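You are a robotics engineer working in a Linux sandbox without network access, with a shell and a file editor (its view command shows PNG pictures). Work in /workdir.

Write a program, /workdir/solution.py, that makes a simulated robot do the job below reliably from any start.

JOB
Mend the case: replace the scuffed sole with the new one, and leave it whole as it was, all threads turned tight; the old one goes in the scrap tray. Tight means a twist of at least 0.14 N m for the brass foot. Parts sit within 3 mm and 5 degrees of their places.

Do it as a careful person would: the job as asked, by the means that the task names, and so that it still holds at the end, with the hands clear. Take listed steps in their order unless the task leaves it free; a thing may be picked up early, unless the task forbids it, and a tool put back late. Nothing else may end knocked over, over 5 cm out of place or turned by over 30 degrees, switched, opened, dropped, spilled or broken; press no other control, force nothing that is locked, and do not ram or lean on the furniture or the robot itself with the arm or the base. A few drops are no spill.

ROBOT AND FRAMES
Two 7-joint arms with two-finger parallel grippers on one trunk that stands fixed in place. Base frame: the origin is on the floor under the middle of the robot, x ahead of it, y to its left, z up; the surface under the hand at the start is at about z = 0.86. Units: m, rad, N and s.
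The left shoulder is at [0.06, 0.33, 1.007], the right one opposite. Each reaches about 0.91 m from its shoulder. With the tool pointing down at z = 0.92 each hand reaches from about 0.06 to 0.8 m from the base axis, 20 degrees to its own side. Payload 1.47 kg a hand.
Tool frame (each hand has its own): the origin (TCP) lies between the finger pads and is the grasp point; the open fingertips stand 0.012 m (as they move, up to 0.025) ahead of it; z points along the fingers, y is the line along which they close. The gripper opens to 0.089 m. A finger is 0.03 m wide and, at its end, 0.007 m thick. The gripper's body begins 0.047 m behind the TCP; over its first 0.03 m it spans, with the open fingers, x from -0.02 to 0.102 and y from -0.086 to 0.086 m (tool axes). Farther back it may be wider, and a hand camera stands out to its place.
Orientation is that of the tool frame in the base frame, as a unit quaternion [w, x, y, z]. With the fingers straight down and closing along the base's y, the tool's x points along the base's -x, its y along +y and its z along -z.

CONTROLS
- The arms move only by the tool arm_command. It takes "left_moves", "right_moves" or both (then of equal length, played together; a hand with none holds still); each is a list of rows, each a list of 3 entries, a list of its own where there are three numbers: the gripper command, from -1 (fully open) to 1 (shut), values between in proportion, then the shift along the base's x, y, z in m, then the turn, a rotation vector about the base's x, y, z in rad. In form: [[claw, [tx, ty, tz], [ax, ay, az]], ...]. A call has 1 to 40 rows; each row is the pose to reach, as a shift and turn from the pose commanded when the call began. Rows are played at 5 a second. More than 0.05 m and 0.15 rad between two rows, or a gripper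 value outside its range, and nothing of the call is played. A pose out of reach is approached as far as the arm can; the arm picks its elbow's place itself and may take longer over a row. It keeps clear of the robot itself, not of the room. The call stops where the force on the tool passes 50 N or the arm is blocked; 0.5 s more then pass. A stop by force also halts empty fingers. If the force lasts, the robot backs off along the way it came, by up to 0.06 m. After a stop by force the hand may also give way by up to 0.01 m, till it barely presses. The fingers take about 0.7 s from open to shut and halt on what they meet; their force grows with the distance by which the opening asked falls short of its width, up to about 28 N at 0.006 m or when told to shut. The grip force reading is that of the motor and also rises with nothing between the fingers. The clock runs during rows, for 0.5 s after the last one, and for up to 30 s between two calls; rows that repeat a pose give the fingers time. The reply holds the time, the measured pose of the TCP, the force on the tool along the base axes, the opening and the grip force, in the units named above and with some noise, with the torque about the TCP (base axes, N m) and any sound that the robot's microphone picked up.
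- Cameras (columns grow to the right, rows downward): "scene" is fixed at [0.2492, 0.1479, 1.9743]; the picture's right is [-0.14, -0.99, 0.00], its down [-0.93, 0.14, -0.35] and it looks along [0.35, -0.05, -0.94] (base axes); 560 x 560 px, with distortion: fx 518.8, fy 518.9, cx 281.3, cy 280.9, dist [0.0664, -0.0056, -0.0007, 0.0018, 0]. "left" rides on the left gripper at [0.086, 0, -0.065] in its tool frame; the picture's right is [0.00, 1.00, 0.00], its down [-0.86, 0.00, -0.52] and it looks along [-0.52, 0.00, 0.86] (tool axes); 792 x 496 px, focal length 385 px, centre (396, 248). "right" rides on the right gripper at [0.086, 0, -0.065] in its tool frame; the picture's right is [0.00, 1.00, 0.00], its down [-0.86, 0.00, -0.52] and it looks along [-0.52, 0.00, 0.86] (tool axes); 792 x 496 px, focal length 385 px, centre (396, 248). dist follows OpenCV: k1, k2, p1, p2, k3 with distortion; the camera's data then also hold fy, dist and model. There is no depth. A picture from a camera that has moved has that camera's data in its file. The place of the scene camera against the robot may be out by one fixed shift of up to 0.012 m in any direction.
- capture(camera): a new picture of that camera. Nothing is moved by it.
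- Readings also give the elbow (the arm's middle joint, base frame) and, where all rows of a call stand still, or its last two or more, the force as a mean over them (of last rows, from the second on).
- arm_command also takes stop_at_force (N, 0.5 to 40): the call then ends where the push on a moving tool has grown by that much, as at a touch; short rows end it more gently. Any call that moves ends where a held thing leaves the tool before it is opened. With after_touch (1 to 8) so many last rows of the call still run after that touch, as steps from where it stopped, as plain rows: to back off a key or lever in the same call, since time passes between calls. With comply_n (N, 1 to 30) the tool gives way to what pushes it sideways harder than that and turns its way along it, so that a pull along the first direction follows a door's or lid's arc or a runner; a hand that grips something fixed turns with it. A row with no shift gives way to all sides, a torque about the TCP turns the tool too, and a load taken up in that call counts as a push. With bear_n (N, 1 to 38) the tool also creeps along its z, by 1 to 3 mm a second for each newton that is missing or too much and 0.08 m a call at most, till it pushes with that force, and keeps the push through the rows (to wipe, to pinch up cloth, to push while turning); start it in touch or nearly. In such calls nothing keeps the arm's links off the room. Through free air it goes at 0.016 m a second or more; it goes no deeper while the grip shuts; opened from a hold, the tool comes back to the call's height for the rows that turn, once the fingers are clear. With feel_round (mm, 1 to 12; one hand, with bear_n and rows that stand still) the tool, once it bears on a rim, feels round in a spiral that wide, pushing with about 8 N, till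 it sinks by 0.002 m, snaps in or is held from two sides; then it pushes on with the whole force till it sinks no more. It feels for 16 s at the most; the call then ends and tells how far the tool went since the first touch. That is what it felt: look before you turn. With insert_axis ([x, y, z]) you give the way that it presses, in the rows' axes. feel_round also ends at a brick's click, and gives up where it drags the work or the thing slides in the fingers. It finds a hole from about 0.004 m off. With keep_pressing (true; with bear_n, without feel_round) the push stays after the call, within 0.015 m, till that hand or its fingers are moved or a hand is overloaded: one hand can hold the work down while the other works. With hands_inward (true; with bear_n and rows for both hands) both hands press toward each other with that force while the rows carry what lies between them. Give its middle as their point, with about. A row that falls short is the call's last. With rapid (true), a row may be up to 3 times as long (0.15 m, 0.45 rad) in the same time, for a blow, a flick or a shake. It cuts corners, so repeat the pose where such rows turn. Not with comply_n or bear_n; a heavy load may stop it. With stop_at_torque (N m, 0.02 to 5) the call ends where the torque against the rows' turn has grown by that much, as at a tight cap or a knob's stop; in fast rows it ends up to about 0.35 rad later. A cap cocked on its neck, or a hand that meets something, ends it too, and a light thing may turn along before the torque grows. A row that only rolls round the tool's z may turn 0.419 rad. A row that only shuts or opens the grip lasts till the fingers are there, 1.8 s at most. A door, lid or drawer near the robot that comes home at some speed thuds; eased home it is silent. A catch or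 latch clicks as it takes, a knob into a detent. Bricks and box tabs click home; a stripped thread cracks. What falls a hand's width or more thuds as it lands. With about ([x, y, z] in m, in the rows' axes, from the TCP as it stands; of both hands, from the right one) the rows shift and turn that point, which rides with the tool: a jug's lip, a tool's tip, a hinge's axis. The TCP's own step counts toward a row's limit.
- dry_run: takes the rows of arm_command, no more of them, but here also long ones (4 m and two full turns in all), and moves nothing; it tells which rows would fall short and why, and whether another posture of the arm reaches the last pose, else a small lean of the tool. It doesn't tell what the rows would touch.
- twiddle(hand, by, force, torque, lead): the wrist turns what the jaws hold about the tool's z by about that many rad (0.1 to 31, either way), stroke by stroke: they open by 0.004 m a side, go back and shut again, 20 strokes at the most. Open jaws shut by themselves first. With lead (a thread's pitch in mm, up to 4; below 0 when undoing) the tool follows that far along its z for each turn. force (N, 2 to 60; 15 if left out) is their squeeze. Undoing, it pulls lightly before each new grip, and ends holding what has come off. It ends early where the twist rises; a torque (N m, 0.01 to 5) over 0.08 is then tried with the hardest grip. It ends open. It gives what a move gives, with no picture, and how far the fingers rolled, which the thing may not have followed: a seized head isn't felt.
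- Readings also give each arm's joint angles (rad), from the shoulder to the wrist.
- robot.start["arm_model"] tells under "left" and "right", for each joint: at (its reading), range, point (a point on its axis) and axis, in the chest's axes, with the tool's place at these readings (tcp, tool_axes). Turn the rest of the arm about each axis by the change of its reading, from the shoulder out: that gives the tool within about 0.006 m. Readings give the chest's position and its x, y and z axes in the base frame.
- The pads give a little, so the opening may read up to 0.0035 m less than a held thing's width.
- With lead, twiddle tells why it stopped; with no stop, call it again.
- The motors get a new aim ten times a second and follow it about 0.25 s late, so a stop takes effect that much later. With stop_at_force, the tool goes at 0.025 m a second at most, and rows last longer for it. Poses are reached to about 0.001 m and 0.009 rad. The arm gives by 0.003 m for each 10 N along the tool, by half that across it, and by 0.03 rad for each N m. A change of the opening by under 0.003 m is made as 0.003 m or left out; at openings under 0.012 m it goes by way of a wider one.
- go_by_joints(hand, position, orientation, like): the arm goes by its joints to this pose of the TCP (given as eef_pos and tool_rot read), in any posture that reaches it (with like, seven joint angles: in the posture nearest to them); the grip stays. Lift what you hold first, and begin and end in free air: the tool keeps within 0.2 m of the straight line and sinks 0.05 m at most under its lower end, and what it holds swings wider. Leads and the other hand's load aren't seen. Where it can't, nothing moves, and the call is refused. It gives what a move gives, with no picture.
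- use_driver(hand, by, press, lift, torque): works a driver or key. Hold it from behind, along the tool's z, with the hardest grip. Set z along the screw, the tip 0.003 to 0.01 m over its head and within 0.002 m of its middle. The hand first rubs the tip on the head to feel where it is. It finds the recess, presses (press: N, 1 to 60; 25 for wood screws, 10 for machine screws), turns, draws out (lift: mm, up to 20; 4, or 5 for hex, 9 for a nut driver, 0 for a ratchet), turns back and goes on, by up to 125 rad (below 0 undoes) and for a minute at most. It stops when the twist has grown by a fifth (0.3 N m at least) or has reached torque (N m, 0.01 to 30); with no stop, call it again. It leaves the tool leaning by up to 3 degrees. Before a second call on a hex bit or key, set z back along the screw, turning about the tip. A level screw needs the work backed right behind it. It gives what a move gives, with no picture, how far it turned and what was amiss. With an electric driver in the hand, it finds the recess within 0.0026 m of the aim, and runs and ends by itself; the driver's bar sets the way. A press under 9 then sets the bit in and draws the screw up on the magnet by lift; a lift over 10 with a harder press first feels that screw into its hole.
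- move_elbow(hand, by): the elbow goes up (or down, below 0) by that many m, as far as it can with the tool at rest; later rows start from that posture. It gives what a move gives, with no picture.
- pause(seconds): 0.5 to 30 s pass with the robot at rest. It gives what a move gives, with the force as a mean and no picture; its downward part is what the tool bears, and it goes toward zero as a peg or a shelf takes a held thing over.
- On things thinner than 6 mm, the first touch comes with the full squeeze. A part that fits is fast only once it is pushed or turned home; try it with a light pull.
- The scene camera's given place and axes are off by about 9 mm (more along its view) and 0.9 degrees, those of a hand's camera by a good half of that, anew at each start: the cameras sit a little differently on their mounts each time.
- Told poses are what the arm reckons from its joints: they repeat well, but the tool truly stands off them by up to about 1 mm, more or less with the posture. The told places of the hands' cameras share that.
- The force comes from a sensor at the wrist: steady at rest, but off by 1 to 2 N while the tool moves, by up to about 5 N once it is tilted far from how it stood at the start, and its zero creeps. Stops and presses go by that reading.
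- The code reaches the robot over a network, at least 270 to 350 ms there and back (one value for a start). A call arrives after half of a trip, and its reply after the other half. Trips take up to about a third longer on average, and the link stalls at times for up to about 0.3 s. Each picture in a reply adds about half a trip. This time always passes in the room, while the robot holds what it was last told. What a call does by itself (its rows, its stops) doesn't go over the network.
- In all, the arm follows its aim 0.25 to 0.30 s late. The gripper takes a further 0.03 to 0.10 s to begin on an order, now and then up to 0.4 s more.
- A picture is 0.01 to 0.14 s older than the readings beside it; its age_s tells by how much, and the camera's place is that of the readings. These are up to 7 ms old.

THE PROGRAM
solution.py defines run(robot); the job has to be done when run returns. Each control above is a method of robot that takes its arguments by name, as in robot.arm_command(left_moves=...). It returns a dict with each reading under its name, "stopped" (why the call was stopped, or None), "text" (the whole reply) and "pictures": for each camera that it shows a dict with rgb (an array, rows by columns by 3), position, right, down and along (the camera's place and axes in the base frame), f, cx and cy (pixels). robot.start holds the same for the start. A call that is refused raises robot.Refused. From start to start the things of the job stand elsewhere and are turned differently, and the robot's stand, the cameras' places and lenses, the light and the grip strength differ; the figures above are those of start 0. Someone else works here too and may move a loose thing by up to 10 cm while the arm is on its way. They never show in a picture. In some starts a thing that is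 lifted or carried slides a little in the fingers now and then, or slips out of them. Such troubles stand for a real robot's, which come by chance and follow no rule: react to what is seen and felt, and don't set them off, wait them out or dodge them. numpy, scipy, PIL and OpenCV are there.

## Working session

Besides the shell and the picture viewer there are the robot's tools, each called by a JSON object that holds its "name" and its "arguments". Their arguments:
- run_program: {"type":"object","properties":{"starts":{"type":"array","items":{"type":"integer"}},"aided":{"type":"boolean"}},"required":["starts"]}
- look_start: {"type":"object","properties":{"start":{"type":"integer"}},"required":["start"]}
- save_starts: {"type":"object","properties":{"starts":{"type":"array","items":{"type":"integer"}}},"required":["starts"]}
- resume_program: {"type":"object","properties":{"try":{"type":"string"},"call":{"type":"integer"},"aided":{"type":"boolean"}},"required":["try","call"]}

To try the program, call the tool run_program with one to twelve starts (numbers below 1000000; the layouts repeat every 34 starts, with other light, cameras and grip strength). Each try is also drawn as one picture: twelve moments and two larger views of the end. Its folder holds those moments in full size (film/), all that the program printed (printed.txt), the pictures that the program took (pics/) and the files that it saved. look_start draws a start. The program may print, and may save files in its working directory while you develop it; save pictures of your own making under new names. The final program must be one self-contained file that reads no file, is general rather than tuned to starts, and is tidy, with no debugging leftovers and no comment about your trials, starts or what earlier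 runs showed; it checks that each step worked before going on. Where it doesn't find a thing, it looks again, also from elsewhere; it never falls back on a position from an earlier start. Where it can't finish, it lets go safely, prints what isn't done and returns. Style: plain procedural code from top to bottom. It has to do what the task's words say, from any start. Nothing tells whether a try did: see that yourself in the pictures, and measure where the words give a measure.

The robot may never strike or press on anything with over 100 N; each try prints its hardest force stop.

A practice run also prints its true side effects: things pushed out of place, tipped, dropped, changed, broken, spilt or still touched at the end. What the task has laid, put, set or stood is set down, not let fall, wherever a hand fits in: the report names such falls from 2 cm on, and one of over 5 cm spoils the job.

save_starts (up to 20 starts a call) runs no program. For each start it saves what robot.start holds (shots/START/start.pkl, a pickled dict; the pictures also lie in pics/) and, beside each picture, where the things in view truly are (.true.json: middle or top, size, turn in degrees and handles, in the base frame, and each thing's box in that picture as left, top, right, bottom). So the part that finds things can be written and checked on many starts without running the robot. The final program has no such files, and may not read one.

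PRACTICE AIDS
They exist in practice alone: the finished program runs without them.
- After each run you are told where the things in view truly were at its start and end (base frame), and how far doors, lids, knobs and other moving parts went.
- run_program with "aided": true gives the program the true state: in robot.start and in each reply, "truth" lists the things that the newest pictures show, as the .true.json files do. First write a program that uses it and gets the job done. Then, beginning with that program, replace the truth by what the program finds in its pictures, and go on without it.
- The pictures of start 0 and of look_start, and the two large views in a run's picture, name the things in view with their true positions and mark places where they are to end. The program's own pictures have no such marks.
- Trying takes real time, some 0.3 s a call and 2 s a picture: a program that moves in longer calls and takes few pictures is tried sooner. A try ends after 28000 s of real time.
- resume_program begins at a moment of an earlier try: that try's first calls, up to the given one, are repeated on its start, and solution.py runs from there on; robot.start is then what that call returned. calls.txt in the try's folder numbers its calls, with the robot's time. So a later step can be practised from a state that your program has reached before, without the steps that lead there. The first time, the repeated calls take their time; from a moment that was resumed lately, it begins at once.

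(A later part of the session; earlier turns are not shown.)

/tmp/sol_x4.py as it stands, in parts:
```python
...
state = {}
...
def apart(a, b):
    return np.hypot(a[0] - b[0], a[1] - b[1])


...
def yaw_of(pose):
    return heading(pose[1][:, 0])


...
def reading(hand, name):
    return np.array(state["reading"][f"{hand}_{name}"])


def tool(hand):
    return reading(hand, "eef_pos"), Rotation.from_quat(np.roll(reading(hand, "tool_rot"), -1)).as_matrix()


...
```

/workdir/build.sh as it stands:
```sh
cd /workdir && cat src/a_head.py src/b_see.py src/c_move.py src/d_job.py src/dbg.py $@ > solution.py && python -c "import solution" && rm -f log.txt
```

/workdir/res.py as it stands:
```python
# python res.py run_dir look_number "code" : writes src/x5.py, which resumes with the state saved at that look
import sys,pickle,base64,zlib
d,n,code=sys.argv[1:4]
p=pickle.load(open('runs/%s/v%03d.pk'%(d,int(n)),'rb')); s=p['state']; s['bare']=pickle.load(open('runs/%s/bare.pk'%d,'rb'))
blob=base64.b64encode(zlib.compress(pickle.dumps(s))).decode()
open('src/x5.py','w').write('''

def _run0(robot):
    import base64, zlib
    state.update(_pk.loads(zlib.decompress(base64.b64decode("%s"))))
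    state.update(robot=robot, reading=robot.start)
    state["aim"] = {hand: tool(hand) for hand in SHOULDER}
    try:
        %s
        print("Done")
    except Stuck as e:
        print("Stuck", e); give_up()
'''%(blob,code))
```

```bash
cd /workdir; L=runs/026_start2053/log.txt; grep "^<<\|foot seen\|bore\|widths\|short\|turned 1[789]\|left the tool\|rose to" $L | sed 's/case [^;]*; //; s/new [^;]*; //; s/rim [^;]*; //; s/; scu.*//; s/foot \([0-9]* [-0-9]* [0-9]*\)/F \1/g; s/ j=[^ ]*//; s/l twiddle.*gf=[0-9]*//' | cut -c1-150 | awk '/widths/{printf "%s ", $3; next} {sub(/^ +/,""); print}' | head -60
```

```text
<< slide_F 409 298 980 -96/0; F 260 505 868 26/0; F 330 570 868 11/0; F 335 481 869 12/147
foot seen [337.  481.6 860. ]
bore 0.21
0.0213 0.0236 0.024 0.0236 0.024 0.0236 0.0213 << tip_foot  F 409 298 980 -96/0; F 260 505 868 26/0; F 330 570 868 11/0; F 403 -99 869 55/147
foot seen [403.9 -97.9 860. ]
bore 0.67
0.0231 0.024 0.0236 0.024 0.0236 0.0213 0.0236 0.024 0.0236 0.024 0.0236 0.0213 << tip_foot  F 409 298 980 -96/0; F 260 505 868 26/0; F 330 570 868 11/0; F 406 -104 871 69/90
foot seen [ 405.1 -103.8  860. ]
bore 0.62
0.016 0.0216 << tip_foot  F 409 298 980 -96/0; F 260 505 868 26/0; F 330 570 868 11/0; F 398 -99 868 53/0
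foot seen [400.1 -99.  860. ]
bore 0.38
0.0216 0.0216 << pick_foot  F 409 298 980 -96/0; F 260 505 868 26/0; F 330 570 868 11/0; F 399 -99 888 54/0
short 0.0027999999999999137 [ 0.28 -0.19]
short -0.001100000000000101 [0.18 0.01]
<< start_foot True F 409 298 980 -96/0; F 260 505 868 26/0; F 330 570 868 11/0; F 503 133 983 165/0
turned 18.90418353711128
#193 t=1212.3  the twist at the wrist rose to the torque asked for fingers rolled: 0.035|strokes: 2
<< tighten True F 409 297 980 -95/0; F 260 505 868 26/0; F 330 570 868 11/0; F 504 133 980 157/0
<< slide_F 409 297 980 -95/0; F 260 505 868 26/0; F 330 570 868 11/0; F 504 133 980 157/0
foot seen [261.5 506.9 860. ]
bore 0.5
0.0216 0.0216 #213 t=1244.0 l 8r [1.00 [ 0.  0. 20.] 0.0 0.0 0.0]{'_force': 9} -> p=[260.7 505.3 901.4] f=45.13 l=0.16 F=[-0.9, -0.3, 0.1] T=[0.05, -0.12, 0.0] gap=
foot seen [262.8 507.4 860. ]
bore 0.46
0.0213 0.0213 << pick_foot  F 409 297 980 -95/0; F 261 505 888 30/0; F 330 570 868 11/0; F 504 133 980 157/0
short -0.001000000000000112 [ 0.2  -0.12]
<< start_foot True F 409 297 980 -95/0; F 409 133 983 46/0; F 330 570 868 11/0; F 504 133 980 157/0
turned 18.919351785651592
#258 t=1353.2  the twist at the wrist rose to the torque asked for fingers rolled: 0.017|strokes: 2
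<< tighten True F 409 297 980 -95/0; F 409 133 980 37/0; F 330 570 868 11/0; F 504 133 980 157/0
<< slide_F 409 297 980 -95/0; F 409 133 980 37/0; F 330 570 868 11/0; F 504 133 980 157/0
foot seen [331.8 571.8 860. ]
bore 0.46
0.0219 0.0219 << pick_foot  F 409 297 980 -95/0; F 409 133 980 37/0; F 330 571 888 10/0; F 504 133 980 157/0
short -0.0015000000000000568 [ 0.07 -0.24]
<< start_foot True F 409 297 980 -95/0; F 409 133 980 37/0; F 504 297 983 46/0; F 504 133 980 157/0
turned 19.07142438822604
#304 t=1461.7  the twist at the wrist rose to the torque asked for fingers rolled: 0.175|strokes: 2
<< tighten True F 409 297 980 -95/0; F 409 133 980 37/0; F 504 297 980 36/0; F 504 133 980 158/0
```

```bash
cd /workdir && sh build.sh src/x2.py && rm -rf runs/00[1-7]_* && df -h . | tail -1
```

```text
/dev/vda        252G  4.8G   77G   6% /
```

{"name": "run_program", "arguments": {"starts": [3060,3061,3063,3065,3066,3068,3070,3075,3089,3090,3091,3093], "aided": true}}

```text
start 3060: the program ran to its end; ended at 465 s after 242 calls; force stops 0; side effects: none; picture: runs/027_start3060/film.png
truly, at the start (base frame, m): green vanity case middle [0.544, 0.034, 0.92], turned -104.0 degrees; new sole middle [0.565, 0.451, 0.882], turned -112.0 degrees; guard rim middle [0.549, 0.033, 0.968], turned -104.0 degrees; brass foot middle [0.522, 0.124, 0.98], turned -104.0 degrees; brass foot middle [0.483, -0.035, 0.98], turned -104.0 degrees; brass foot middle [0.614, 0.102, 0.98], turned -104.0 degrees; brass foot middle [0.575, -0.058, 0.98], turned -104.0 degrees; scuffed sole middle [0.549, 0.033, 0.974], turned -104.0 degrees; scrap tray top [0.605, -0.282, 0.863], turned -102.0 degrees; scrap tray middle [0.605, -0.282, 0.875], turned -102.0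 degrees
truly, at the end (base frame, m): green vanity case middle [0.525, 0.054, 0.92], turned -104.0 degrees; new sole middle [0.565, 0.451, 0.882], turned -112.0 degrees; guard rim middle [0.529, 0.052, 0.968], turned -104.0 degrees; brass foot middle [0.491, 0.211, 0.868], turned 44.0 degrees; brass foot middle [0.463, -0.016, 0.98], turned -104.0 degrees; brass foot middle [0.595, 0.121, 0.98], turned -104.0 degrees; brass foot middle [0.3, 0.445, 0.868], turned -17.0 degrees; scuffed sole middle [0.529, 0.052, 0.974], turned -104.0 degrees; scrap tray top [0.605, -0.282, 0.863], turned -102.0 degrees; repair board middle [0.529, 0.373, 0.864], turned -81.0 degrees
got 0 29; Stopped: a foot was not found. Not done: take the feet off, take the rim off, take the old sole off, put the old sole in the tray, put the new sole on, put the rim on, screw the feet tight, put the case back in its place.

start 3061: the program ran to its end; ended at 949 s after 477 calls; force stops 0; side effects: none; picture: runs/027_start3061/film.png
truly, at the start (base frame, m): green vanity case middle [0.579, 0.034, 0.92], turned -97.0 degrees; new sole middle [0.648, 0.447, 0.882], turned 138.0 degrees; guard rim middle [0.584, 0.033, 0.968], turned -97.0 degrees; brass foot middle [0.547, 0.12, 0.98], turned -97.0 degrees; brass foot middle [0.526, -0.042, 0.98], turned -97.0 degrees; brass foot middle [0.641, 0.108, 0.98], turned -97.0 degrees; brass foot middle [0.62, -0.054, 0.98], turned -97.0 degrees; scuffed sole middle [0.584, 0.033, 0.974], turned -97.0 degrees; scrap tray top [0.509, -0.286, 0.863], turned -78.0 degrees; scrap tray middle [0.509, -0.286, 0.875], turned -78.0 degrees
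truly, at the end (base frame, m): green vanity case middle [0.544, 0.091, 0.92], turned -97.0 degrees; new sole middle [0.648, 0.447, 0.882], turned 138.0 degrees; guard rim middle [0.548, 0.09, 0.968], turned -97.0 degrees; brass foot middle [0.335, 0.375, 0.868], turned -46.0 degrees; brass foot middle [0.49, 0.015, 0.98], turned -97.0 degrees; brass foot middle [0.606, 0.165, 0.98], turned -97.0 degrees; brass foot middle [0.325, 0.445, 0.868], turned -18.0 degrees; scuffed sole middle [0.548, 0.09, 0.974], turned -97.0 degrees; scrap tray top [0.509, -0.286, 0.863], turned -78.0 degrees; repair board middle [0.55, 0.374, 0.864], turned -84.0 degrees; scrap tray middle [0.509, -0.286, 0.875], turned -78.0 degrees
got 0 64; got 1 67; got 2 33; got 3 69; got 4 60; got 5 69; got 6 65; Stopped: test over. Not done: take the feet off, take the rim off, take the old sole off, put the old sole in the tray, put the new sole on, put the rim on, screw the feet tight, put the case back in its place.

start 3063: the program ran to its end; ended at 1234 s after 689 calls; force stops 0; side effects: none; picture: runs/027_start3063/film.png
truly, at the start (base frame, m): green vanity case middle [0.634, 0.181, 0.92], turned -110.0 degrees; new sole middle [0.669, 0.453, 0.882], turned -28.0 degrees; guard rim middle [0.638, 0.18, 0.968], turned -110.0 degrees; brass foot middle [0.621, 0.273, 0.98], turned -110.0 degrees; brass foot middle [0.566, 0.119, 0.98], turned -110.0 degrees; brass foot middle [0.711, 0.241, 0.98], turned -110.0 degrees; brass foot middle [0.655, 0.086, 0.98], turned -110.0 degrees; scuffed sole middle [0.638, 0.18, 0.974], turned -110.0 degrees; scrap tray top [0.606, -0.136, 0.863], turned -87.0 degrees; scrap tray middle [0.606, -0.136, 0.875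], turned -87.0 degrees
truly, at the end (base frame, m): green vanity case middle [0.59, 0.201, 0.92], turned -110.0 degrees; new sole middle [0.669, 0.453, 0.882], turned -28.0 degrees; guard rim middle [0.594, 0.199, 0.968], turned -110.0 degrees; brass foot middle [0.456, -0.035, 0.868], turned -120.0 degrees; brass foot middle [0.522, 0.138, 0.98], turned -110.0 degrees; brass foot middle [0.667, 0.26, 0.98], turned -110.0 degrees; brass foot middle [0.38, 0.385, 0.868], turned -61.0 degrees; scuffed sole middle [0.594, 0.199, 0.974], turned -110.0 degrees; scrap tray top [0.606, -0.136, 0.863], turned -87.0 degrees; repair board middle [0.6, 0.534, 0.864], turned -97.0 degrees
got 0 466; got 1 62; got 2 178; got 3 27; got 4 167; Stopped: test over. Not done: take the feet off, take the rim off, take the old sole off, put the old sole in the tray, put the new sole on, put the rim on, screw the feet tight, put the case back in its place.

start 3065: the program ran to its end; ended at 416 s after 218 calls; force stops 0; side effects: none; picture: runs/027_start3065/film.png
truly, at the start (base frame, m): green vanity case middle [0.563, 0.041, 0.92], turned -66.0 degrees; new sole middle [0.546, 0.353, 0.882], turned -142.0 degrees; guard rim middle [0.567, 0.042, 0.968], turned -66.0 degrees; brass foot middle [0.491, 0.098, 0.98], turned -66.0 degrees; brass foot middle [0.557, -0.052, 0.98], turned -66.0 degrees; brass foot middle [0.578, 0.137, 0.98], turned -66.0 degrees; brass foot middle [0.644, -0.014, 0.98], turned -66.0 degrees; scuffed sole middle [0.567, 0.042, 0.974], turned -66.0 degrees; scrap tray top [0.568, -0.263, 0.863], turned -72.0 degrees; scrap tray middle [0.568, -0.263, 0.875], turned -72.0 degrees
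truly, at the end (base frame, m): green vanity case middle [0.526, 0.089, 0.92], turned -66.0 degrees; new sole middle [0.547, 0.353, 0.882], turned -141.0 degrees; guard rim middle [0.53, 0.09, 0.968], turned -66.0 degrees; brass foot middle [0.454, 0.214, 0.868], turned 99.0 degrees; brass foot middle [0.519, -0.004, 0.98], turned -66.0 degrees; brass foot middle [0.541, 0.185, 0.98], turned -66.0 degrees; brass foot middle [0.329, 0.435, 0.868], turned 11.0 degrees; scuffed sole middle [0.53, 0.09, 0.974], turned -66.0 degrees; scrap tray top [0.568, -0.263, 0.863], turned -72.0 degrees; repair board middle [0.537, 0.361, 0.864], turned -97.0 degrees
Stopped: a foot was not found. Not done: take the feet off, take the rim off, take the old sole off, put the old sole in the tray, put the new sole on, put the rim on, screw the feet tight, put the case back in its place.

start 3066: the program ran to its end; ended at 1370 s after 716 calls; force stops 0; side effects: vanity foot on the floor; picture: runs/027_start3066/film.png
truly, at the start (base frame, m): green vanity case middle [0.586, 0.097, 0.92], turned -102.0 degrees; new sole middle [0.718, 0.452, 0.882], turned 110.0 degrees; guard rim middle [0.59, 0.096, 0.968], turned -102.0 degrees; brass foot middle [0.562, 0.186, 0.98], turned -102.0 degrees; brass foot middle [0.527, 0.026, 0.98], turned -102.0 degrees; brass foot middle [0.654, 0.166, 0.98], turned -102.0 degrees; brass foot middle [0.619, 0.006, 0.98], turned -102.0 degrees; scuffed sole middle [0.59, 0.096, 0.974], turned -102.0 degrees; scrap tray top [0.677, -0.223, 0.863], turned -108.0 degrees
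truly, at the end (base frame, m): green vanity case middle [0.563, 0.113, 0.92], turned -102.0 degrees; new sole middle [0.718, 0.452, 0.882], turned 110.0 degrees; guard rim middle [0.567, 0.112, 0.968], turned -102.0 degrees; brass foot middle [0.503, 0.042, 0.98], turned -102.0 degrees; brass foot middle [0.631, 0.182, 0.98], turned -102.0 degrees; brass foot middle [0.345, 0.375, 0.868], turned -42.0 degrees; scuffed sole middle [0.567, 0.112, 0.974], turned -102.0 degrees; scrap tray top [0.677, -0.223, 0.863], turned -108.0 degrees
got 0 206; got 1 66; got 2 70; got 3 441; Stopped: a foot was not found. Not done: take the feet off, take the rim off, take the old sole off, put the old sole in the tray, put the new sole on, put the rim on, screw the feet tight, put the case back in its place.

start 3068: the program ran to its end; ended at 897 s after 490 calls; force stops 0; side effects: none; picture: runs/027_start3068/film.png
truly, at the start (base frame, m): green vanity case middle [0.522, 0.151, 0.92], turned -140.0 degrees; new sole middle [0.699, 0.522, 0.882], turned -140.0 degrees; guard rim middle [0.525, 0.147, 0.968], turned -140.0 degrees; brass foot middle [0.557, 0.237, 0.98], turned -140.0 degrees; brass foot middle [0.431, 0.131, 0.98], turned -140.0 degrees; brass foot middle [0.618, 0.164, 0.98], turned -140.0 degrees; brass foot middle [0.492, 0.058, 0.98], turned -140.0 degrees; scuffed sole middle [0.525, 0.147, 0.974], turned -140.0 degrees; scrap tray top [0.728, -0.18, 0.863], turned -92.0 degrees; scrap tray middle [0.728, -0.18, 0.875], turned -92.0 degrees
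truly, at the end (base frame, m): green vanity case middle [0.522, 0.151, 0.92], turned -140.0 degrees; new sole middle [0.699, 0.523, 0.882], turned -140.0 degrees; guard rim middle [0.525, 0.147, 0.968], turned -140.0 degrees; brass foot middle [0.37, 0.529, 0.868], turned 116.0 degrees; brass foot middle [0.431, 0.131, 0.98], turned -140.0 degrees; brass foot middle [0.618, 0.164, 0.98], turned -140.0 degrees; brass foot middle [0.3, 0.529, 0.868], turned 5.0 degrees; scuffed sole middle [0.525, 0.147, 0.974], turned -140.0 degrees; scrap tray top [0.728, -0.18, 0.863], turned -92.0 degrees; repair board middle [0.607, 0.474, 0.864], turned -79.0 degrees
got 0 220; got 1 145; got 2 25; got 3 28; got 4 71; got 5 58; got 6 28; Stopped: test over. Not done: take the feet off, take the rim off, take the old sole off, put the old sole in the tray, put the new sole on, put the rim on, screw the feet tight, put the case back in its place.

start 3070: the program ran to its end; ended at 1135 s after 606 calls; force stops 0; side effects: none; picture: runs/027_start3070/film.png
truly, at the start (base frame, m): green vanity case middle [0.576, 0.156, 0.92], turned -107.0 degrees; new sole middle [0.713, 0.556, 0.882], turned -98.0 degrees; guard rim middle [0.581, 0.155, 0.968], turned -107.0 degrees; brass foot middle [0.559, 0.247, 0.98], turned -107.0 degrees; brass foot middle [0.511, 0.09, 0.98], turned -107.0 degrees; brass foot middle [0.65, 0.219, 0.98], turned -107.0 degrees; brass foot middle [0.602, 0.062, 0.98], turned -107.0 degrees; scuffed sole middle [0.581, 0.155, 0.974], turned -107.0 degrees; scrap tray top [0.633, -0.136, 0.863], turned -91.0 degrees; scrap tray middle [0.633, -0.136, 0.875], turned -91.0 degrees
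truly, at the end (base frame, m): green vanity case middle [0.58, 0.161, 0.92], turned -99.0 degrees; new sole middle [0.713, 0.556, 0.882], turned -97.0 degrees; guard rim middle [0.585, 0.16, 0.968], turned -99.0 degrees; brass foot middle [0.355, 0.375, 0.868], turned 133.0 degrees; brass foot middle [0.525, 0.087, 0.98], turned -99.0 degrees; brass foot middle [0.645, 0.234, 0.98], turned -99.0 degrees; brass foot middle [0.355, 0.445, 0.868], turned -19.0 degrees; scuffed sole middle [0.585, 0.16, 0.974], turned -99.0 degrees; scrap tray top [0.633, -0.136, 0.863], turned -91.0 degrees; repair board middle [0.563, 0.481, 0.864], turned -91.0 degrees
got 0 390; got 1 66; got 2 112; got 3 61; got 4 26; got 5 116; got 6 26; Stopped: test over. Not done: take the feet off, take the rim off, take the old sole off, put the old sole in the tray, put the new sole on, put the rim on, screw the feet tight, put the case back in its place.

start 3075: the program ran to its end; ended at 1072 s after 564 calls; force stops 0; side effects: none; picture: runs/027_start3075/film.png
truly, at the start (base frame, m): green vanity case middle [0.572, 0.021, 0.92], turned -81.0 degrees; new sole middle [0.679, 0.344, 0.882], turned -46.0 degrees; guard rim middle [0.576, 0.022, 0.968], turned -81.0 degrees; brass foot middle [0.517, 0.096, 0.98], turned -81.0 degrees; brass foot middle [0.542, -0.067, 0.98], turned -81.0 degrees; brass foot middle [0.611, 0.11, 0.98], turned -81.0 degrees; brass foot middle [0.636, -0.052, 0.98], turned -81.0 degrees; scuffed sole middle [0.576, 0.022, 0.974], turned -81.0 degrees; scrap tray top [0.732, -0.271, 0.863], turned -94.0 degrees
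truly, at the end (base frame, m): green vanity case middle [0.508, 0.072, 0.92], turned -81.0 degrees; new sole middle [0.679, 0.344, 0.882], turned -46.0 degrees; guard rim middle [0.512, 0.073, 0.968], turned -81.0 degrees; brass foot middle [0.28, 0.095, 0.868], turned -151.0 degrees; brass foot middle [0.478, -0.016, 0.98], turned -81.0 degrees; brass foot middle [0.546, 0.161, 0.98], turned -81.0 degrees; brass foot middle [0.27, 0.165, 0.868], turned -78.0 degrees; scuffed sole middle [0.512, 0.073, 0.974], turned -81.0 degrees; scrap tray top [0.732, -0.271, 0.863], turned -94.0 degrees
got 0 58; got 1 67; got 2 67; got 3 217; got 4 139; got 5 67; got 6 64; Stopped: test over. Not done: take the feet off, take the rim off, take the old sole off, put the old sole in the tray, put the new sole on, put the rim on, screw the feet tight, put the case back in its place.

start 3089: the program ran to its end; ended at 1151 s after 618 calls; force stops 0; side effects: none; picture: runs/027_start3089/film.png
truly, at the start (base frame, m): green vanity case middle [0.498, 0.189, 0.92], turned -128.0 degrees; new sole middle [0.675, 0.604, 0.882], turned -135.0 degrees; guard rim middle [0.501, 0.187, 0.968], turned -128.0 degrees; brass foot middle [0.515, 0.28, 0.98], turned -128.0 degrees; brass foot middle [0.413, 0.152, 0.98], turned -128.0 degrees; brass foot middle [0.589, 0.221, 0.98], turned -128.0 degrees; brass foot middle [0.487, 0.093, 0.98], turned -128.0 degrees; scuffed sole middle [0.501, 0.187, 0.974], turned -128.0 degrees; scrap tray top [0.581, -0.138, 0.863], turned -88.0 degrees
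truly, at the end (base frame, m): green vanity case middle [0.498, 0.19, 0.92], turned -128.0 degrees; new sole middle [0.675, 0.604, 0.882], turned -135.0 degrees; guard rim middle [0.501, 0.187, 0.968], turned -128.0 degrees; brass foot middle [0.225, 0.155, 0.868], turned -92.0 degrees; brass foot middle [0.413, 0.152, 0.98], turned -128.0 degrees; brass foot middle [0.589, 0.222, 0.98], turned -128.0 degrees; brass foot middle [0.325, 0.555, 0.868], turned 21.0 degrees; scuffed sole middle [0.501, 0.187, 0.974], turned -128.0 degrees; scrap tray top [0.581, -0.138, 0.863], turned -88.0 degrees; repair board middle [0.553, 0.518, 0.864], turned -82.0 degrees
got 0 66; got 1 67; got 2 534; got 3 190; Stopped: test over. Not done: take the feet off, take the rim off, take the old sole off, put the old sole in the tray, put the new sole on, put the rim on, screw the feet tight, put the case back in its place.

start 3090: the program ran to its end; ended at 631 s after 297 calls; force stops 0; side effects: none; picture: runs/027_start3090/film.png
truly, at the start (base frame, m): green vanity case middle [0.532, 0.105, 0.92], turned -98.0 degrees; new sole middle [0.733, 0.475, 0.882], turned 26.0 degrees; guard rim middle [0.537, 0.105, 0.968], turned -98.0 degrees; brass foot middle [0.501, 0.192, 0.98], turned -98.0 degrees; brass foot middle [0.479, 0.03, 0.98], turned -98.0 degrees; brass foot middle [0.595, 0.18, 0.98], turned -98.0 degrees; brass foot middle [0.573, 0.017, 0.98], turned -98.0 degrees; scuffed sole middle [0.537, 0.105, 0.974], turned -98.0 degrees; scrap tray top [0.548, -0.21, 0.863], turned -100.0 degrees; scrap tray middle [0.548, -0.21, 0.875], turned -100.0 degrees
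truly, at the end (base frame, m): green vanity case middle [0.577, 0.117, 0.92], turned -127.0 degrees; new sole middle [0.733, 0.475, 0.882], turned 26.0 degrees; guard rim middle [0.581, 0.115, 0.968], turned -127.0 degrees; brass foot middle [0.445, 0.385, 0.868], turned 1.0 degrees; brass foot middle [0.493, 0.078, 0.98], turned -127.0 degrees; brass foot middle [0.668, 0.151, 0.98], turned -127.0 degrees; brass foot middle [0.569, 0.021, 0.983], turned 54.0 degrees; scuffed sole middle [0.581, 0.115, 0.974], turned -127.0 degrees; scrap tray top [0.548, -0.21, 0.863], turned -100.0 degrees
Stopped: a foot was not found. Not done: take the feet off, take the rim off, take the old sole off, put the old sole in the tray, put the new sole on, put the rim on, screw the feet tight, put the case back in its place.

start 3091: the program ran to its end; ended at 1193 s after 643 calls; force stops 0; side effects: none; picture: runs/027_start3091/film.png
truly, at the start (base frame, m): green vanity case middle [0.576, 0.034, 0.92], turned -68.0 degrees; new sole middle [0.637, 0.35, 0.882], turned -151.0 degrees; guard rim middle [0.58, 0.036, 0.968], turned -68.0 degrees; brass foot middle [0.505, 0.094, 0.98], turned -68.0 degrees; brass foot middle [0.568, -0.058, 0.98], turned -68.0 degrees; brass foot middle [0.593, 0.13, 0.98], turned -68.0 degrees; brass foot middle [0.655, -0.022, 0.98], turned -68.0 degrees; scuffed sole middle [0.58, 0.036, 0.974], turned -68.0 degrees; scrap tray top [0.674, -0.294, 0.863], turned -70.0 degrees
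truly, at the end (base frame, m): green vanity case middle [0.504, 0.066, 0.92], turned -67.0 degrees; new sole middle [0.637, 0.35, 0.882], turned -151.0 degrees; guard rim middle [0.508, 0.068, 0.968], turned -67.0 degrees; brass foot middle [0.522, 0.225, 0.868], turned -82.0 degrees; brass foot middle [0.495, -0.026, 0.98], turned -67.0 degrees; brass foot middle [0.52, 0.162, 0.98], turned -67.0 degrees; brass foot middle [0.435, 0.54, 0.868], turned 14.0 degrees; scuffed sole middle [0.508, 0.068, 0.974], turned -67.0 degrees; scrap tray top [0.674, -0.294, 0.863], turned -70.0 degrees
got 0 67; got 1 184; got 2 68; got 3 390; Stopped: a foot was not found. Not done: take the feet off, take the rim off, take the old sole off, put the old sole in the tray, put the new sole on, put the rim on, screw the feet tight, put the case back in its place.

start 3093: the program ran to its end; ended at 1881 s after 724 calls; force stops 0; side effects: none; picture: runs/027_start3093/film.png
truly, at the start (base frame, m): green vanity case middle [0.581, -0.009, 0.92], turned -62.0 degrees; new sole middle [0.71, 0.35, 0.882], turned -74.0 degrees; guard rim middle [0.584, -0.007, 0.968], turned -62.0 degrees; brass foot middle [0.504, 0.043, 0.98], turned -62.0 degrees; brass foot middle [0.581, -0.102, 0.98], turned -62.0 degrees; brass foot middle [0.588, 0.087, 0.98], turned -62.0 degrees; brass foot middle [0.665, -0.058, 0.98], turned -62.0 degrees; scuffed sole middle [0.584, -0.007, 0.974], turned -62.0 degrees; scrap tray top [0.656, -0.327, 0.863], turned -87.0 degrees
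truly, at the end (base frame, m): green vanity case middle [0.463, 0.012, 0.92], turned -62.0 degrees; new sole middle [0.71, 0.35, 0.882], turned -74.0 degrees; guard rim middle [0.467, 0.014, 0.968], turned -62.0 degrees; brass foot middle [0.45, 0.485, 0.868], turned 66.0 degrees; brass foot middle [0.464, -0.081, 0.98], turned -61.0 degrees; brass foot middle [0.471, 0.109, 0.98], turned -65.0 degrees; brass foot middle [0.548, -0.037, 0.98], turned -76.0 degrees; scuffed sole middle [0.467, 0.014, 0.974], turned -62.0 degrees; scrap tray top [0.656, -0.327, 0.863], turned -87.0 degrees
Stopped: a foot did not come off. Not done: take the feet off, take the rim off, take the old sole off, put the old sole in the tray, put the new sole on, put the rim on, screw the feet tight, put the case back in its place.
```

```bash
cd /workdir; L=runs/027_start3093/log.txt; grep "^<<" $L | sed 's/new [^;]*; //; s/rim [^;]*; //; s/; scu.*//; s/foot \([0-9]* [-0-9]* [0-9]*\)/F \1/g' | cut -c1-150 | head -14; a=$(grep -n "^>> unscrew" $L | sed -n 2p | cut -d: -f1); tail -n +$a $L | head -24 | sed 's/{.*} //; s/stopped in row \([0-9]*\) (left hand)/R\1/; s/; the commanded.*//' | cut -c1-215
```

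```text
<< slide_case  case 464 17 920 -62/0; F 387 69 980 -62/0; F 464 -76 980 -62/0; F 471 113 980 -62/0; F 548 -32 980 -62/0
<< calibrate True case 464 17 920 -62/0; F 387 69 980 -62/0; F 464 -76 980 -62/0; F 471 113 980 -62/0; F 548 -32 980 -62/0
<< slide_case  case 464 17 920 -62/0; F 387 69 980 -62/0; F 464 -76 980 -62/0; F 471 113 980 -62/0; F 548 -32 980 -62/0
<< unscrew True case 463 16 920 -62/0; F 387 68 1011 161/0; F 464 -76 980 -62/0; F 471 113 980 -62/0; F 548 -32 980 -62/0
<< park_foot  case 463 16 920 -62/0; F 450 485 868 66/0; F 464 -76 980 -62/0; F 471 113 980 -62/0; F 548 -32 980 -62/0
<< slide_case  case 463 16 920 -62/0; F 450 485 868 66/0; F 464 -76 980 -62/0; F 471 113 980 -62/0; F 548 -32 980 -62/0
<< unscrew False case 463 15 920 -61/0; F 450 485 868 66/0; F 464 -77 980 -60/0; F 470 112 980 -65/0; F 548 -32 980 -98/0
<< slide_case  case 463 15 920 -61/0; F 450 485 868 66/0; F 464 -77 980 -60/0; F 470 112 980 -65/0; F 548 -32 980 -98/0
<< unscrew False case 463 14 920 -62/0; F 450 485 868 66/0; F 464 -78 980 -61/0; F 470 111 980 -65/0; F 548 -34 980 -93/0
<< slide_case  case 463 14 920 -62/0; F 450 485 868 66/0; F 464 -78 980 -61/0; F 470 111 980 -65/0; F 548 -34 980 -93/0
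<< unscrew False case 463 13 920 -62/0; F 450 485 868 66/0; F 463 -80 980 -61/0; F 471 110 980 -65/0; F 547 -35 980 -88/0
<< slide_case  case 463 13 920 -62/0; F 450 485 868 66/0; F 463 -80 980 -61/0; F 471 110 980 -65/0; F 547 -35 980 -88/0
<< unscrew False case 463 13 920 -62/0; F 450 485 868 66/0; F 464 -80 980 -61/0; F 471 109 980 -65/0; F 548 -36 980 -82/0
<< slide_case  case 463 13 920 -62/0; F 450 485 868 66/0; F 464 -80 980 -61/0; F 471 109 980 -65/0; F 548 -36 980 -82/0
>> unscrew
#77 t=158.6 l 5r [0.26 [ 80.6 -49.7 -39.9] -0.1 0.0 -64.7] -> p=[ 547.9  -31.2 1049.9] f=-36.36 l=0.26 F=[0.2, 0.0, -0.2] T=[0.01, 0.02, -0.01] gap=0.0324 gf=0 j=0.6,0.5,0.1,1.1,-0.0,1.5,0.0  
#78 t=159.9 l 2r [0.26 [ -0.1  -0.  -20.5] -0.0 -0.0 -0.0] -> p=[ 547.5  -31.  1028.7] f=-36.36 l=0.23 F=[0.1, -0.6, 0.0] T=[0.09, 0.02, -0.01] gap=0.0324 gf=0 j=0.6,0.5,0.1,1.2,-0.0,1.4,0.0  
#79 look left look<unscrew<g
     over stud [-0.05 -0.32 -0.4 ] 0.84 1
#80 t=161.8 l 2r [0.26 [  0.   -0.  -10.8] -0.0 -0.0 -0.0] -> p=[ 548.   -30.7 1018.5] f=-36.36 l=0.16 F=[-0.1, 0.0, 0.6] T=[0.0, -0.01, 0.0] gap=0.0329 gf=0 j=0.6,0.5,0.1,1.3,-0.0,1.4,0.0  
#81 t=164.0 l 6r [0.26 [ -0.  -0. -20.] 0.0 0.0 0.0]-> p=[547.8 -31.  998.7] f=-36.36 l=0.16 F=[-0.1, -0.2, -0.1] T=[0.03, -0.02, -0.01] gap=0.0324 gf=0 j=0.6,0.5,0.1,1.3,-0.0,1.4,0.0  
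#82 t=165.5 l 2r [1.00 [0. 0. 0.] 0.0 0.0 0.0] -> p=[547.6 -31.3 998.7] f=-36.83 l=0.11 F=[-0.5, -0.9, 0.3] T=[-0.13, 0.07, -0.03] gap=0.0221 gf=28 j=0.6,0.5,0.1,1.3,-0.0,1.4,0.0  
#83 t=167.0 l 2r [0.26 [0. 0. 0.] 0.0 0.0 0.0] -> p=[547.5 -31.3 998.7] f=-36.36 l=0.11 F=[0.0, -0.1, 0.0] T=[0.02, 0.0, -0.01] gap=0.0329 gf=0 j=0.6,0.5,0.1,1.3,-0.0,1.4,0.0  
#84 t=181.8 l twiddle -> p=[ 546.9  -31.6 1001.1] f=24.37 l=0.57 F=[-0.3, 0.0, 0.1] T=[0.01, -0.05, -0.01] gap=0.0336 gf=0 j=0.6,0.5,-0.0,1.3,-0.0,1.4,1.1  fingers rolled: -0.995|strokes: 2
#85 t=183.1 l 2r [0.26 [0. 0. 0.] 0.0 0.0 0.0] -> p=[ 546.9  -31.6 1001.1] f=24.37 l=0.57 F=[-0.1, -0.3, 0.0] T=[0.05, -0.03, -0.01] gap=0.0336 gf=0 j=0.6,0.5,-0.0,1.3,-0.0,1.4,1.1  
#86 t=186.2 l 11r [0.26 [-0. -0.  0.] 1.4 1.7 -218.9] -> p=[ 546.9  -31.5 1001.1] f=165.18 l=0.62 F=[-0.1, -0.6, 0.0] T=[0.09, -0.01, 0.0] gap=0.0336 gf=0 j=0.2,0.5,0.6,1.3,-0.3,1.4,-2.6  
#87 t=187.7 l 2r [1.00 [0. 0. 0.] 0.0 0.0 0.0] -> p=[ 547.4  -31.4 1001.3] f=165.52 l=0.62 F=[0.2, -0.4, 0.2] T=[-0.04, 0.0, -0.06] gap=0.0221 gf=28 j=0.2,0.5,0.6,1.3,-0.3,1.4,-2.6  
#88 t=188.9 l 15r [1.00 [-0.  -0.   0.8] -1.9 -2.5 305.8]-> p=[ 547.4  -31.4 1001.3] f=167.37 l=0.47 F=[-0.1, -0.2, 0.0] T=[-0.07, -0.07, 0.17] gap=0.0221 gf=28 j=0.2,0.5,0.6,1.3,-0.3,1.4,-2.6 R2: the torque grew by
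     turned 0.8322577615551527
#89 t=190.5 l 2r [0.26 [0. 0. 0.] 0.0 0.0 0.0] -> p=[ 547.4  -31.4 1001.2] f=167.26 l=0.58 F=[-0.3, -0.2, 0.3] T=[0.04, -0.05, -0.01] gap=0.0329 gf=0 j=0.2,0.5,0.6,1.3,-0.3,1.4,-2.6  
#90 t=198.8 l twiddle -> p=[ 547.7  -31.6 1001.2] f=-135.69 l=0.67 F=[-0.3, 0.1, 0.2] T=[-0.01, -0.04, -0.02] gap=0.0329 gf=0 j=0.3,0.5,0.4,1.3,-0.2,1.4,-1.6  fingers rolled: -0.995|strokes: 1
#91 t=200.1 l 2r [0.26 [0. 0. 0.] 0.0 0.0 0.0] -> p=[ 547.7  -31.6 1001.3] f=-135.69 l=0.67 F=[-0.2, 0.0, 0.5] T=[0.02, -0.03, -0.01] gap=0.0329 gf=0 j=0.3,0.5,0.4,1.3,-0.2,1.4,-1.6  
#92 t=202.0 l 5r [0.26 [-0. -0.  0.] 0.1 0.8 -65.5] -> p=[ 548.3  -30.7 1001. ] f=158.80 l=0.57 F=[-0.1, 0.1, 0.1] T=[-0.01, -0.03, -0.01] gap=0.0329 gf=0 j=0.2,0.5,0.6,1.3,-0.3,1.4,-2.7  
#93 t=203.8 l 2r [1.00 [0. 0. 0.] 0.0 0.0 0.0] -> p=[ 548.   -31.2 1001.2] f=158.91 l=0.57 F=[0.3, -0.6, 0.4] T=[-0.16, 0.0, -0.02] gap=0.0216 gf=28 j=0.2,0.5,0.6,1.3,-0.3,1.4,-2.7  
#94 t=205.0 l 15r [1.00 [-0.  -0.   0.9] -0.6 -3.4 312.0]-> p=[ 547.9  -31.5 1001.1] f=159.38 l=0.57 F=[0.3, -1.5, 0.3] T=[0.11, -0.01, 0.06] gap=0.0216 gf=27 j=0.2,0.5,0.6,1.3,-0.3,1.4,-2.7 R2: the torque grew by t
     turned 1.640487279573386
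#95 t=206.5 l 2r [0.26 [0. 0. 0.] 0.0 0.0 0.0] -> p=[ 547.9  -31.4 1001.1] f=159.27 l=0.69 F=[0.1, -0.2, 0.2] T=[0.04, 0.01, -0.01] gap=0.0329 gf=0 j=0.2,0.5,0.6,1.3,-0.3,1.4,-2.7  
#96 t=214.2 l twiddle -> p=[ 547.6  -31.7 1000.9] f=-143.17 l=0.72 F=[0.0, -0.5, 0.2] T=[0.08, -0.01, -0.01] gap=0.0329 gf=0 j=0.3,0.5,0.5,1.3,-0.2,1.4,-1.7  fingers rolled: -0.995|strokes: 1
```

```bash
cd /workdir && for r in runs/025_* runs/027_* runs/020_*; do echo -n "${r:14}: "; awk '/^>> unscrew/{printf "| "} /twiddle .*-1.0/{match($0,/strokes: [0-9]+/); s=substr($0,RSTART+9,RLENGTH-9); printf "%s%s ", s, ($0 ~ /rose|twist/ ? "!" : "")}' $r/log.txt | cut -c1-70; echo; done | grep -v '^$' | paste - - - | cut -c1-200; L=runs/027_start3093/log.txt; grep "twiddle" $L | sed -n '1,4p;21,24p' | sed 's/{.*} //' | cut -c1-230; grep "'torque': 0.12" $L | sed -n '6,30p' | sed 's/.*T=//; s/ gap.*//' | tr '\n' ' '
```

```text
2049: | 1 | 1 | 1 | 1 	2053: | 1 | 1 | 1 | 1 2! 	2057: | 1 | 1 | 1 | 1 
2059: | 1 | 1 | 1 | 2 	2060: | 1 | 1 | 1 | 1 	2061: | 1 | 1 | 2 | 1 2! 
2063: | 2 | 1 | 1 | 2 	2064: | 1 | 1 | 1 | 1 	2065: | 1 | 1 | 1 | 1 2! 
2066: | 1 | 1 | 1 | 1 2! 	2067: | 2 | 1 | 1 | 1 	2068: | 1 | 1 | 1 | 1 1 1 1 | 2 
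3060: | 1 | 1 	3061: | 1 | 1 1 1 1 1 1 | 1 	3063: | 1 | 1 
3065: | 2 | 1 	3066: | 1 | 1 1 1 1 1 1 1 1 1 1 1 | 1 	3068: | 2 | 1 
3070: | 2 | 1 	3075: | 1 | 1 	3089: | 1 | 1 
3090: | 1 | 2 | 1 1 1 1 1 1 1 1 1 1 1 1 1 1 1 1 1 1 1 	3091: | 1 | 1 	3093: | 1 | 2 1 1 1 1 1 1 1 1 1 1 1 1 1 1 1 1 1 1 1 | 1 1 1 1 1 1 1 1 1 1 1 
11: | 1 | 1 | 1 | 1 	12: | 2 | 1 | 1 | 1 2! 	13: | 1 | 1 | 2 | 1 
14: | 1 | 1 | 1 | 1 	16: | 1 | 1 | 1 | 1 	17: | 1 | 1 | 1 | 1 
18: | 2 | 2 | 1 | 1 2! 	19: | 1 | 1 | 1 | 1 	20: | 2 | 1 | 1 | 1 
4: | 1 | 1 | 2 | 1 2! 	7: | 1 | 1 | 1 | 2 	9: | 1 | 1 | 1 | 1 
#47 t=88.6 l twiddle -> p=[387.   68.8 998.9] f=18.76 l=0.00 F=[0.0, -0.3, 0.2] T=[0.04, 0.0, 0.0] gap=0.0329 gf=0 j=0.5,-0.2,0.1,2.1,0.0,1.2,1.0  fingers rolled: -0.995|strokes: 1
#84 t=181.8 l twiddle -> p=[ 546.9  -31.6 1001.1] f=24.37 l=0.57 F=[-0.3, 0.0, 0.1] T=[0.01, -0.05, -0.01] gap=0.0336 gf=0 j=0.6,0.5,-0.0,1.3,-0.0,1.4,1.1  fingers rolled: -0.995|strokes: 2
#90 t=198.8 l twiddle -> p=[ 547.7  -31.6 1001.2] f=-135.69 l=0.67 F=[-0.3, 0.1, 0.2] T=[-0.01, -0.04, -0.02] gap=0.0329 gf=0 j=0.3,0.5,0.4,1.3,-0.2,1.4,-1.6  fingers rolled: -0.995|strokes: 1
#96 t=214.2 l twiddle -> p=[ 547.6  -31.7 1000.9] f=-143.17 l=0.72 F=[0.0, -0.5, 0.2] T=[0.08, -0.01, -0.01] gap=0.0329 gf=0 j=0.3,0.5,0.5,1.3,-0.2,1.4,-1.7  fingers rolled: -0.995|strokes: 1
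#198 t=476.5 l twiddle -> p=[ 548.9  -31.8 1004.1] f=-144.00 l=0.16 F=[0.3, -0.6, 0.0] T=[0.1, 0.02, 0.01] gap=0.0324 gf=0 j=0.3,0.5,0.5,1.3,-0.2,1.4,-1.7  fingers rolled: -0.995|strokes: 1
#214 t=508.4 l twiddle -> p=[547.6 -32.3 998.7] f=20.39 l=0.16 F=[-0.4, -0.5, -0.2] T=[0.08, -0.07, 0.0] gap=0.0329 gf=0 j=0.5,0.5,0.2,1.3,-0.1,1.4,1.0  fingers rolled: -0.995|strokes: 1
#220 t=525.2 l twiddle -> p=[547.7 -32.4 998.5] f=-138.53 l=0.11 F=[-0.2, 0.0, -0.4] T=[-0.01, -0.06, 0.01] gap=0.0336 gf=0 j=0.2,0.5,0.6,1.3,-0.3,1.4,-1.6  fingers rolled: -0.995|strokes: 1
#226 t=541.5 l twiddle -> p=[547.9 -32.1 999.1] f=-145.56 l=0.00 F=[0.0, -0.4, 0.1] T=[0.07, -0.02, 0.0] gap=0.0324 gf=0 j=0.2,0.5,0.6,1.3,-0.3,1.4,-1.7  fingers rolled: -0.995|strokes: 1
[0.11, -0.01, 0.06] [0.0, -0.01, 0.09] [0.08, 0.03, -0.05] [0.15, -0.08, 0.1] [0.06, 0.01, 0.08] [0.11, -0.04, 0.05] [-0.06, -0.01, 0.06] [0.01, -0.1, 0.06] [0.09, 0.01, 0.06] [0.0, -0.04, 0.0] [-0.09, -0.03, 0.05] [0.0, 0.0, 0.08] [0.02, -0.04, 0.09] [-0.01, 0.01, 0.09] [0.08, 0.0, 0.11] [0.05, -0.06, 0.12] [0.02, -0.04, 0.12] [0.06, 0.03, 0.13] [-0.1, 0.02, 0.09] [0.05, -0.05, 0.11] [0.08, -0.18, 0.15] [0.04, -0.04, 0.2] [0.03, -0.04, 0.15] [0.08, -0.05, 0.09] [0.06, -0.05, 0.21] 
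```

```bash
cd /workdir && cat > src/x7.py <<'E'


def _foot(tag, r=None):
    t = state["truth"]; p = tool("left")[0]
    f = min((x for x in t if x["name"] == "brass foot"), key=lambda x: apart(x["centre"], p))
    c = next(x for x in t if "case" in x["name"])
    print(tag, "hand z %.1f f %.0f gap %.1f gf %.0f Tz %.2f Fz %.1f" % (p[2] * 1000, np.degrees(yaw_of(tool("left"))), 1000 * reading("left", "finger_gap"), reading("left", "grasp_force"), reading("left", "torque")[2], reading("left", "ft_force")[2]),
          "| foot", np.round((np.array(f["centre"]) - [p[0], p[1], 0]) * 1000, 1), f["yaw"], f.get("tilt"), "case", c["yaw"], (str(r["stopped"])[:50] if r and r["stopped"] else ""), (r["text"].split("strokes:")[1][:3].strip() if r and "strokes:" in r["text"] else ""))
E
python res.py 027_start3093 79 'call("pause", seconds=0.5); print([x for x in state["truth"] if x["name"]=="brass foot"][0]); _foot("start"); set_gap("left", SHUT); _foot("shut"); _foot("tw", twiddle(-1.0,45,0.35)); [(set_gap("left", SHUT), _foot("roll", roll("left", 0.3))) for _ in range(3)]' && sh build.sh src/x7.py src/x5.py && sed -n '79,82p' runs/027_start3093/calls.txt
```

```text
79 160.3 s capture
80 161.8 s arm_command
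81 164.0 s arm_command
82 165.5 s arm_command
```

{"name": "resume_program", "arguments": {"try": "027_start3093", "call": 81, "aided": true}}

```text
start 3093: the program ran to its end; ended at 184 s after 10 calls; force stops 0; side effects: vanity foot is still touched; picture: runs/028_start3093/film.png
truly, at the start (base frame, m): green vanity case middle [0.581, -0.009, 0.92], turned -62.0 degrees; new sole middle [0.71, 0.35, 0.882], turned -74.0 degrees; guard rim middle [0.584, -0.007, 0.968], turned -62.0 degrees; brass foot middle [0.504, 0.043, 0.98], turned -62.0 degrees; brass foot middle [0.581, -0.102, 0.98], turned -62.0 degrees; brass foot middle [0.588, 0.087, 0.98], turned -62.0 degrees; brass foot middle [0.665, -0.058, 0.98], turned -62.0 degrees; scuffed sole middle [0.584, -0.007, 0.974], turned -62.0 degrees; scrap tray top [0.656, -0.327, 0.863], turned -87.0 degrees
truly, at the end (base frame, m): green vanity case middle [0.464, 0.017, 0.92], turned -62.0 degrees; new sole middle [0.71, 0.35, 0.882], turned -74.0 degrees; guard rim middle [0.468, 0.019, 0.968], turned -62.0 degrees; brass foot middle [0.45, 0.485, 0.868], turned 66.0 degrees; brass foot middle [0.464, -0.076, 0.98], turned -62.0 degrees; brass foot middle [0.471, 0.114, 0.98], turned -62.0 degrees; brass foot middle [0.548, -0.031, 0.98], turned 27.0 degrees; scuffed sole middle [0.468, 0.019, 0.974], turned -62.0 degrees; scrap tray top [0.656, -0.327, 0.863], turned -87.0 degrees; scrap tray middle [0.656, -0.327, 0.875], turned -87.0 degrees; repair board middle [0.6, 0.299, 0.864], turned -86.0 degrees
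{'name': 'brass foot', 'centre': [0.45, 0.485, 0.868], 'size': [0.022, 0.022, 0.016], 'yaw': 66.0, 'tilt': 0, 'foot_top_z': [0.86, 0.876]}
start hand z 998.6 f -36 gap 32.4 gf 0 Tz -0.01 Fz 0.0 | foot [ 1.0e-01 -1.1e+00  9.8e+02] -62.0 0 case -62.0  
shut hand z 998.7 f -37 gap 22.1 gf 28 Tz -0.05 Fz 0.5 | foot [3.0e-01 2.0e-01 9.8e+02] -62.0 0 case -62.0  
tw hand z 998.8 f 21 gap 33.6 gf 0 Tz 0.00 Fz 0.3 | foot [4.0e-01 4.0e-01 9.8e+02] -25.0 0 case -62.0  1
roll hand z 998.9 f 38 gap 21.1 gf 28 Tz 0.01 Fz 0.4 | foot [3.0e-01 5.0e-01 9.8e+02] -8.0 0 case -62.0  
roll hand z 998.9 f 55 gap 21.1 gf 28 Tz -0.03 Fz 0.1 | foot [2.0e-01 6.0e-01 9.8e+02] 9.0 0 case -62.0  
roll hand z 999.0 f 72 gap 21.1 gf 28 Tz -0.04 Fz 0.3 | foot [1.0e-01 6.0e-01 9.8e+02] 27.0 0 case -62.0  
Done
```

```bash
cd /workdir && python res.py 027_start3093 79 'call("pause", seconds=0.5); _foot("start"); print([(x["yaw"], x["centre"][2]) for x in state["truth"] if x["name"]=="brass foot"]); roll("left",-2.0); _foot("back"); set_gap("left", SHUT); _foot("shut"); [_foot("roll", roll("left", 0.25)) for _ in range(4)]; set_gap("left",FOOT_GAP); shift("left",-0.004*UP); set_gap("left", SHUT); [_foot("low roll", roll("left", 0.25)) for _ in range(4)]' && sh build.sh src/x7.py src/x5.py
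```

```text
(no output)
```

{"name": "resume_program", "arguments": {"try": "027_start3093", "call": 84, "aided": true}}

```text
start 3093: the program ran to its end; ended at 202 s after 14 calls; force stops 0; side effects: vanity foot is still touched; picture: runs/029_start3093/film.png
truly, at the start (base frame, m): green vanity case middle [0.581, -0.009, 0.92], turned -62.0 degrees; new sole middle [0.71, 0.35, 0.882], turned -74.0 degrees; guard rim middle [0.584, -0.007, 0.968], turned -62.0 degrees; brass foot middle [0.504, 0.043, 0.98], turned -62.0 degrees; brass foot middle [0.581, -0.102, 0.98], turned -62.0 degrees; brass foot middle [0.588, 0.087, 0.98], turned -62.0 degrees; brass foot middle [0.665, -0.058, 0.98], turned -62.0 degrees; scuffed sole middle [0.584, -0.007, 0.974], turned -62.0 degrees; scrap tray top [0.656, -0.327, 0.863], turned -87.0 degrees
truly, at the end (base frame, m): green vanity case middle [0.463, 0.016, 0.92], turned -61.0 degrees; new sole middle [0.71, 0.35, 0.882], turned -74.0 degrees; guard rim middle [0.467, 0.018, 0.968], turned -62.0 degrees; brass foot middle [0.45, 0.485, 0.868], turned 66.0 degrees; brass foot middle [0.464, -0.077, 0.98], turned -60.0 degrees; brass foot middle [0.469, 0.113, 0.98], turned -65.0 degrees; brass foot middle [0.548, -0.031, 0.98], turned -103.0 degrees; scuffed sole middle [0.467, 0.018, 0.974], turned -61.0 degrees; scrap tray top [0.656, -0.327, 0.863], turned -87.0 degrees; scrap tray middle [0.656, -0.327, 0.875], turned -87.0 degrees; repair board middle [0.6, 0.299, 0.864], turned -86.0 degrees
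start hand z 1001.0 f 24 gap 33.6 gf 0 Tz -0.01 Fz 0.1 | foot [9.0e-01 7.0e-01 9.8e+02] -103.0 0 case -61.0  
[(66.0, 0.868), (-60.0, 0.98), (-64.0, 0.98), (-103.0, 0.98)]
back hand z 1001.3 f -90 gap 34.0 gf 0 Tz 0.00 Fz 0.1 | foot [ 2.0e-01 -1.0e-01  9.8e+02] -103.0 0 case -61.0  
shut hand z 1001.4 f -90 gap 21.1 gf 28 Tz -0.02 Fz 0.8 | foot [ 1.0e-01 -1.0e-01  9.8e+02] -103.0 0 case -61.0  
roll hand z 1001.3 f -76 gap 22.1 gf 28 Tz -0.23 Fz 0.2 | foot [0.0e+00 3.0e-01 9.8e+02] -103.0 0 case -61.0  
roll hand z 1001.2 f -62 gap 21.6 gf 28 Tz -0.04 Fz 0.0 | foot [-1.0e-01  3.0e-01  9.8e+02] -103.0 0 case -61.0  
roll hand z 1001.2 f -48 gap 22.1 gf 28 Tz -0.22 Fz 0.1 | foot [0.0e+00 3.0e-01 9.8e+02] -103.0 0 case -61.0  
roll hand z 1001.1 f -33 gap 21.6 gf 28 Tz -0.03 Fz 0.1 | foot [-2.0e-01  3.0e-01  9.8e+02] -103.0 0 case -61.0  
low roll hand z 997.6 f -19 gap 21.6 gf 28 Tz -0.23 Fz 0.3 | foot [1.0e+00 5.0e-01 9.8e+02] -103.0 0 case -61.0  
low roll hand z 997.5 f -4 gap 21.6 gf 28 Tz -0.06 Fz 0.2 | foot [9.0e-01 6.0e-01 9.8e+02] -103.0 0 case -61.0  
low roll hand z 997.5 f 10 gap 21.6 gf 28 Tz -0.29 Fz 0.2 | foot [1.0e+00 7.0e-01 9.8e+02] -103.0 0 case -61.0  
low roll hand z 997.4 f 24 gap 21.6 gf 28 Tz -0.12 Fz 0.4 | foot [1.1e+00 9.0e-01 9.8e+02] -103.0 0 case -61.0  
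Done
```

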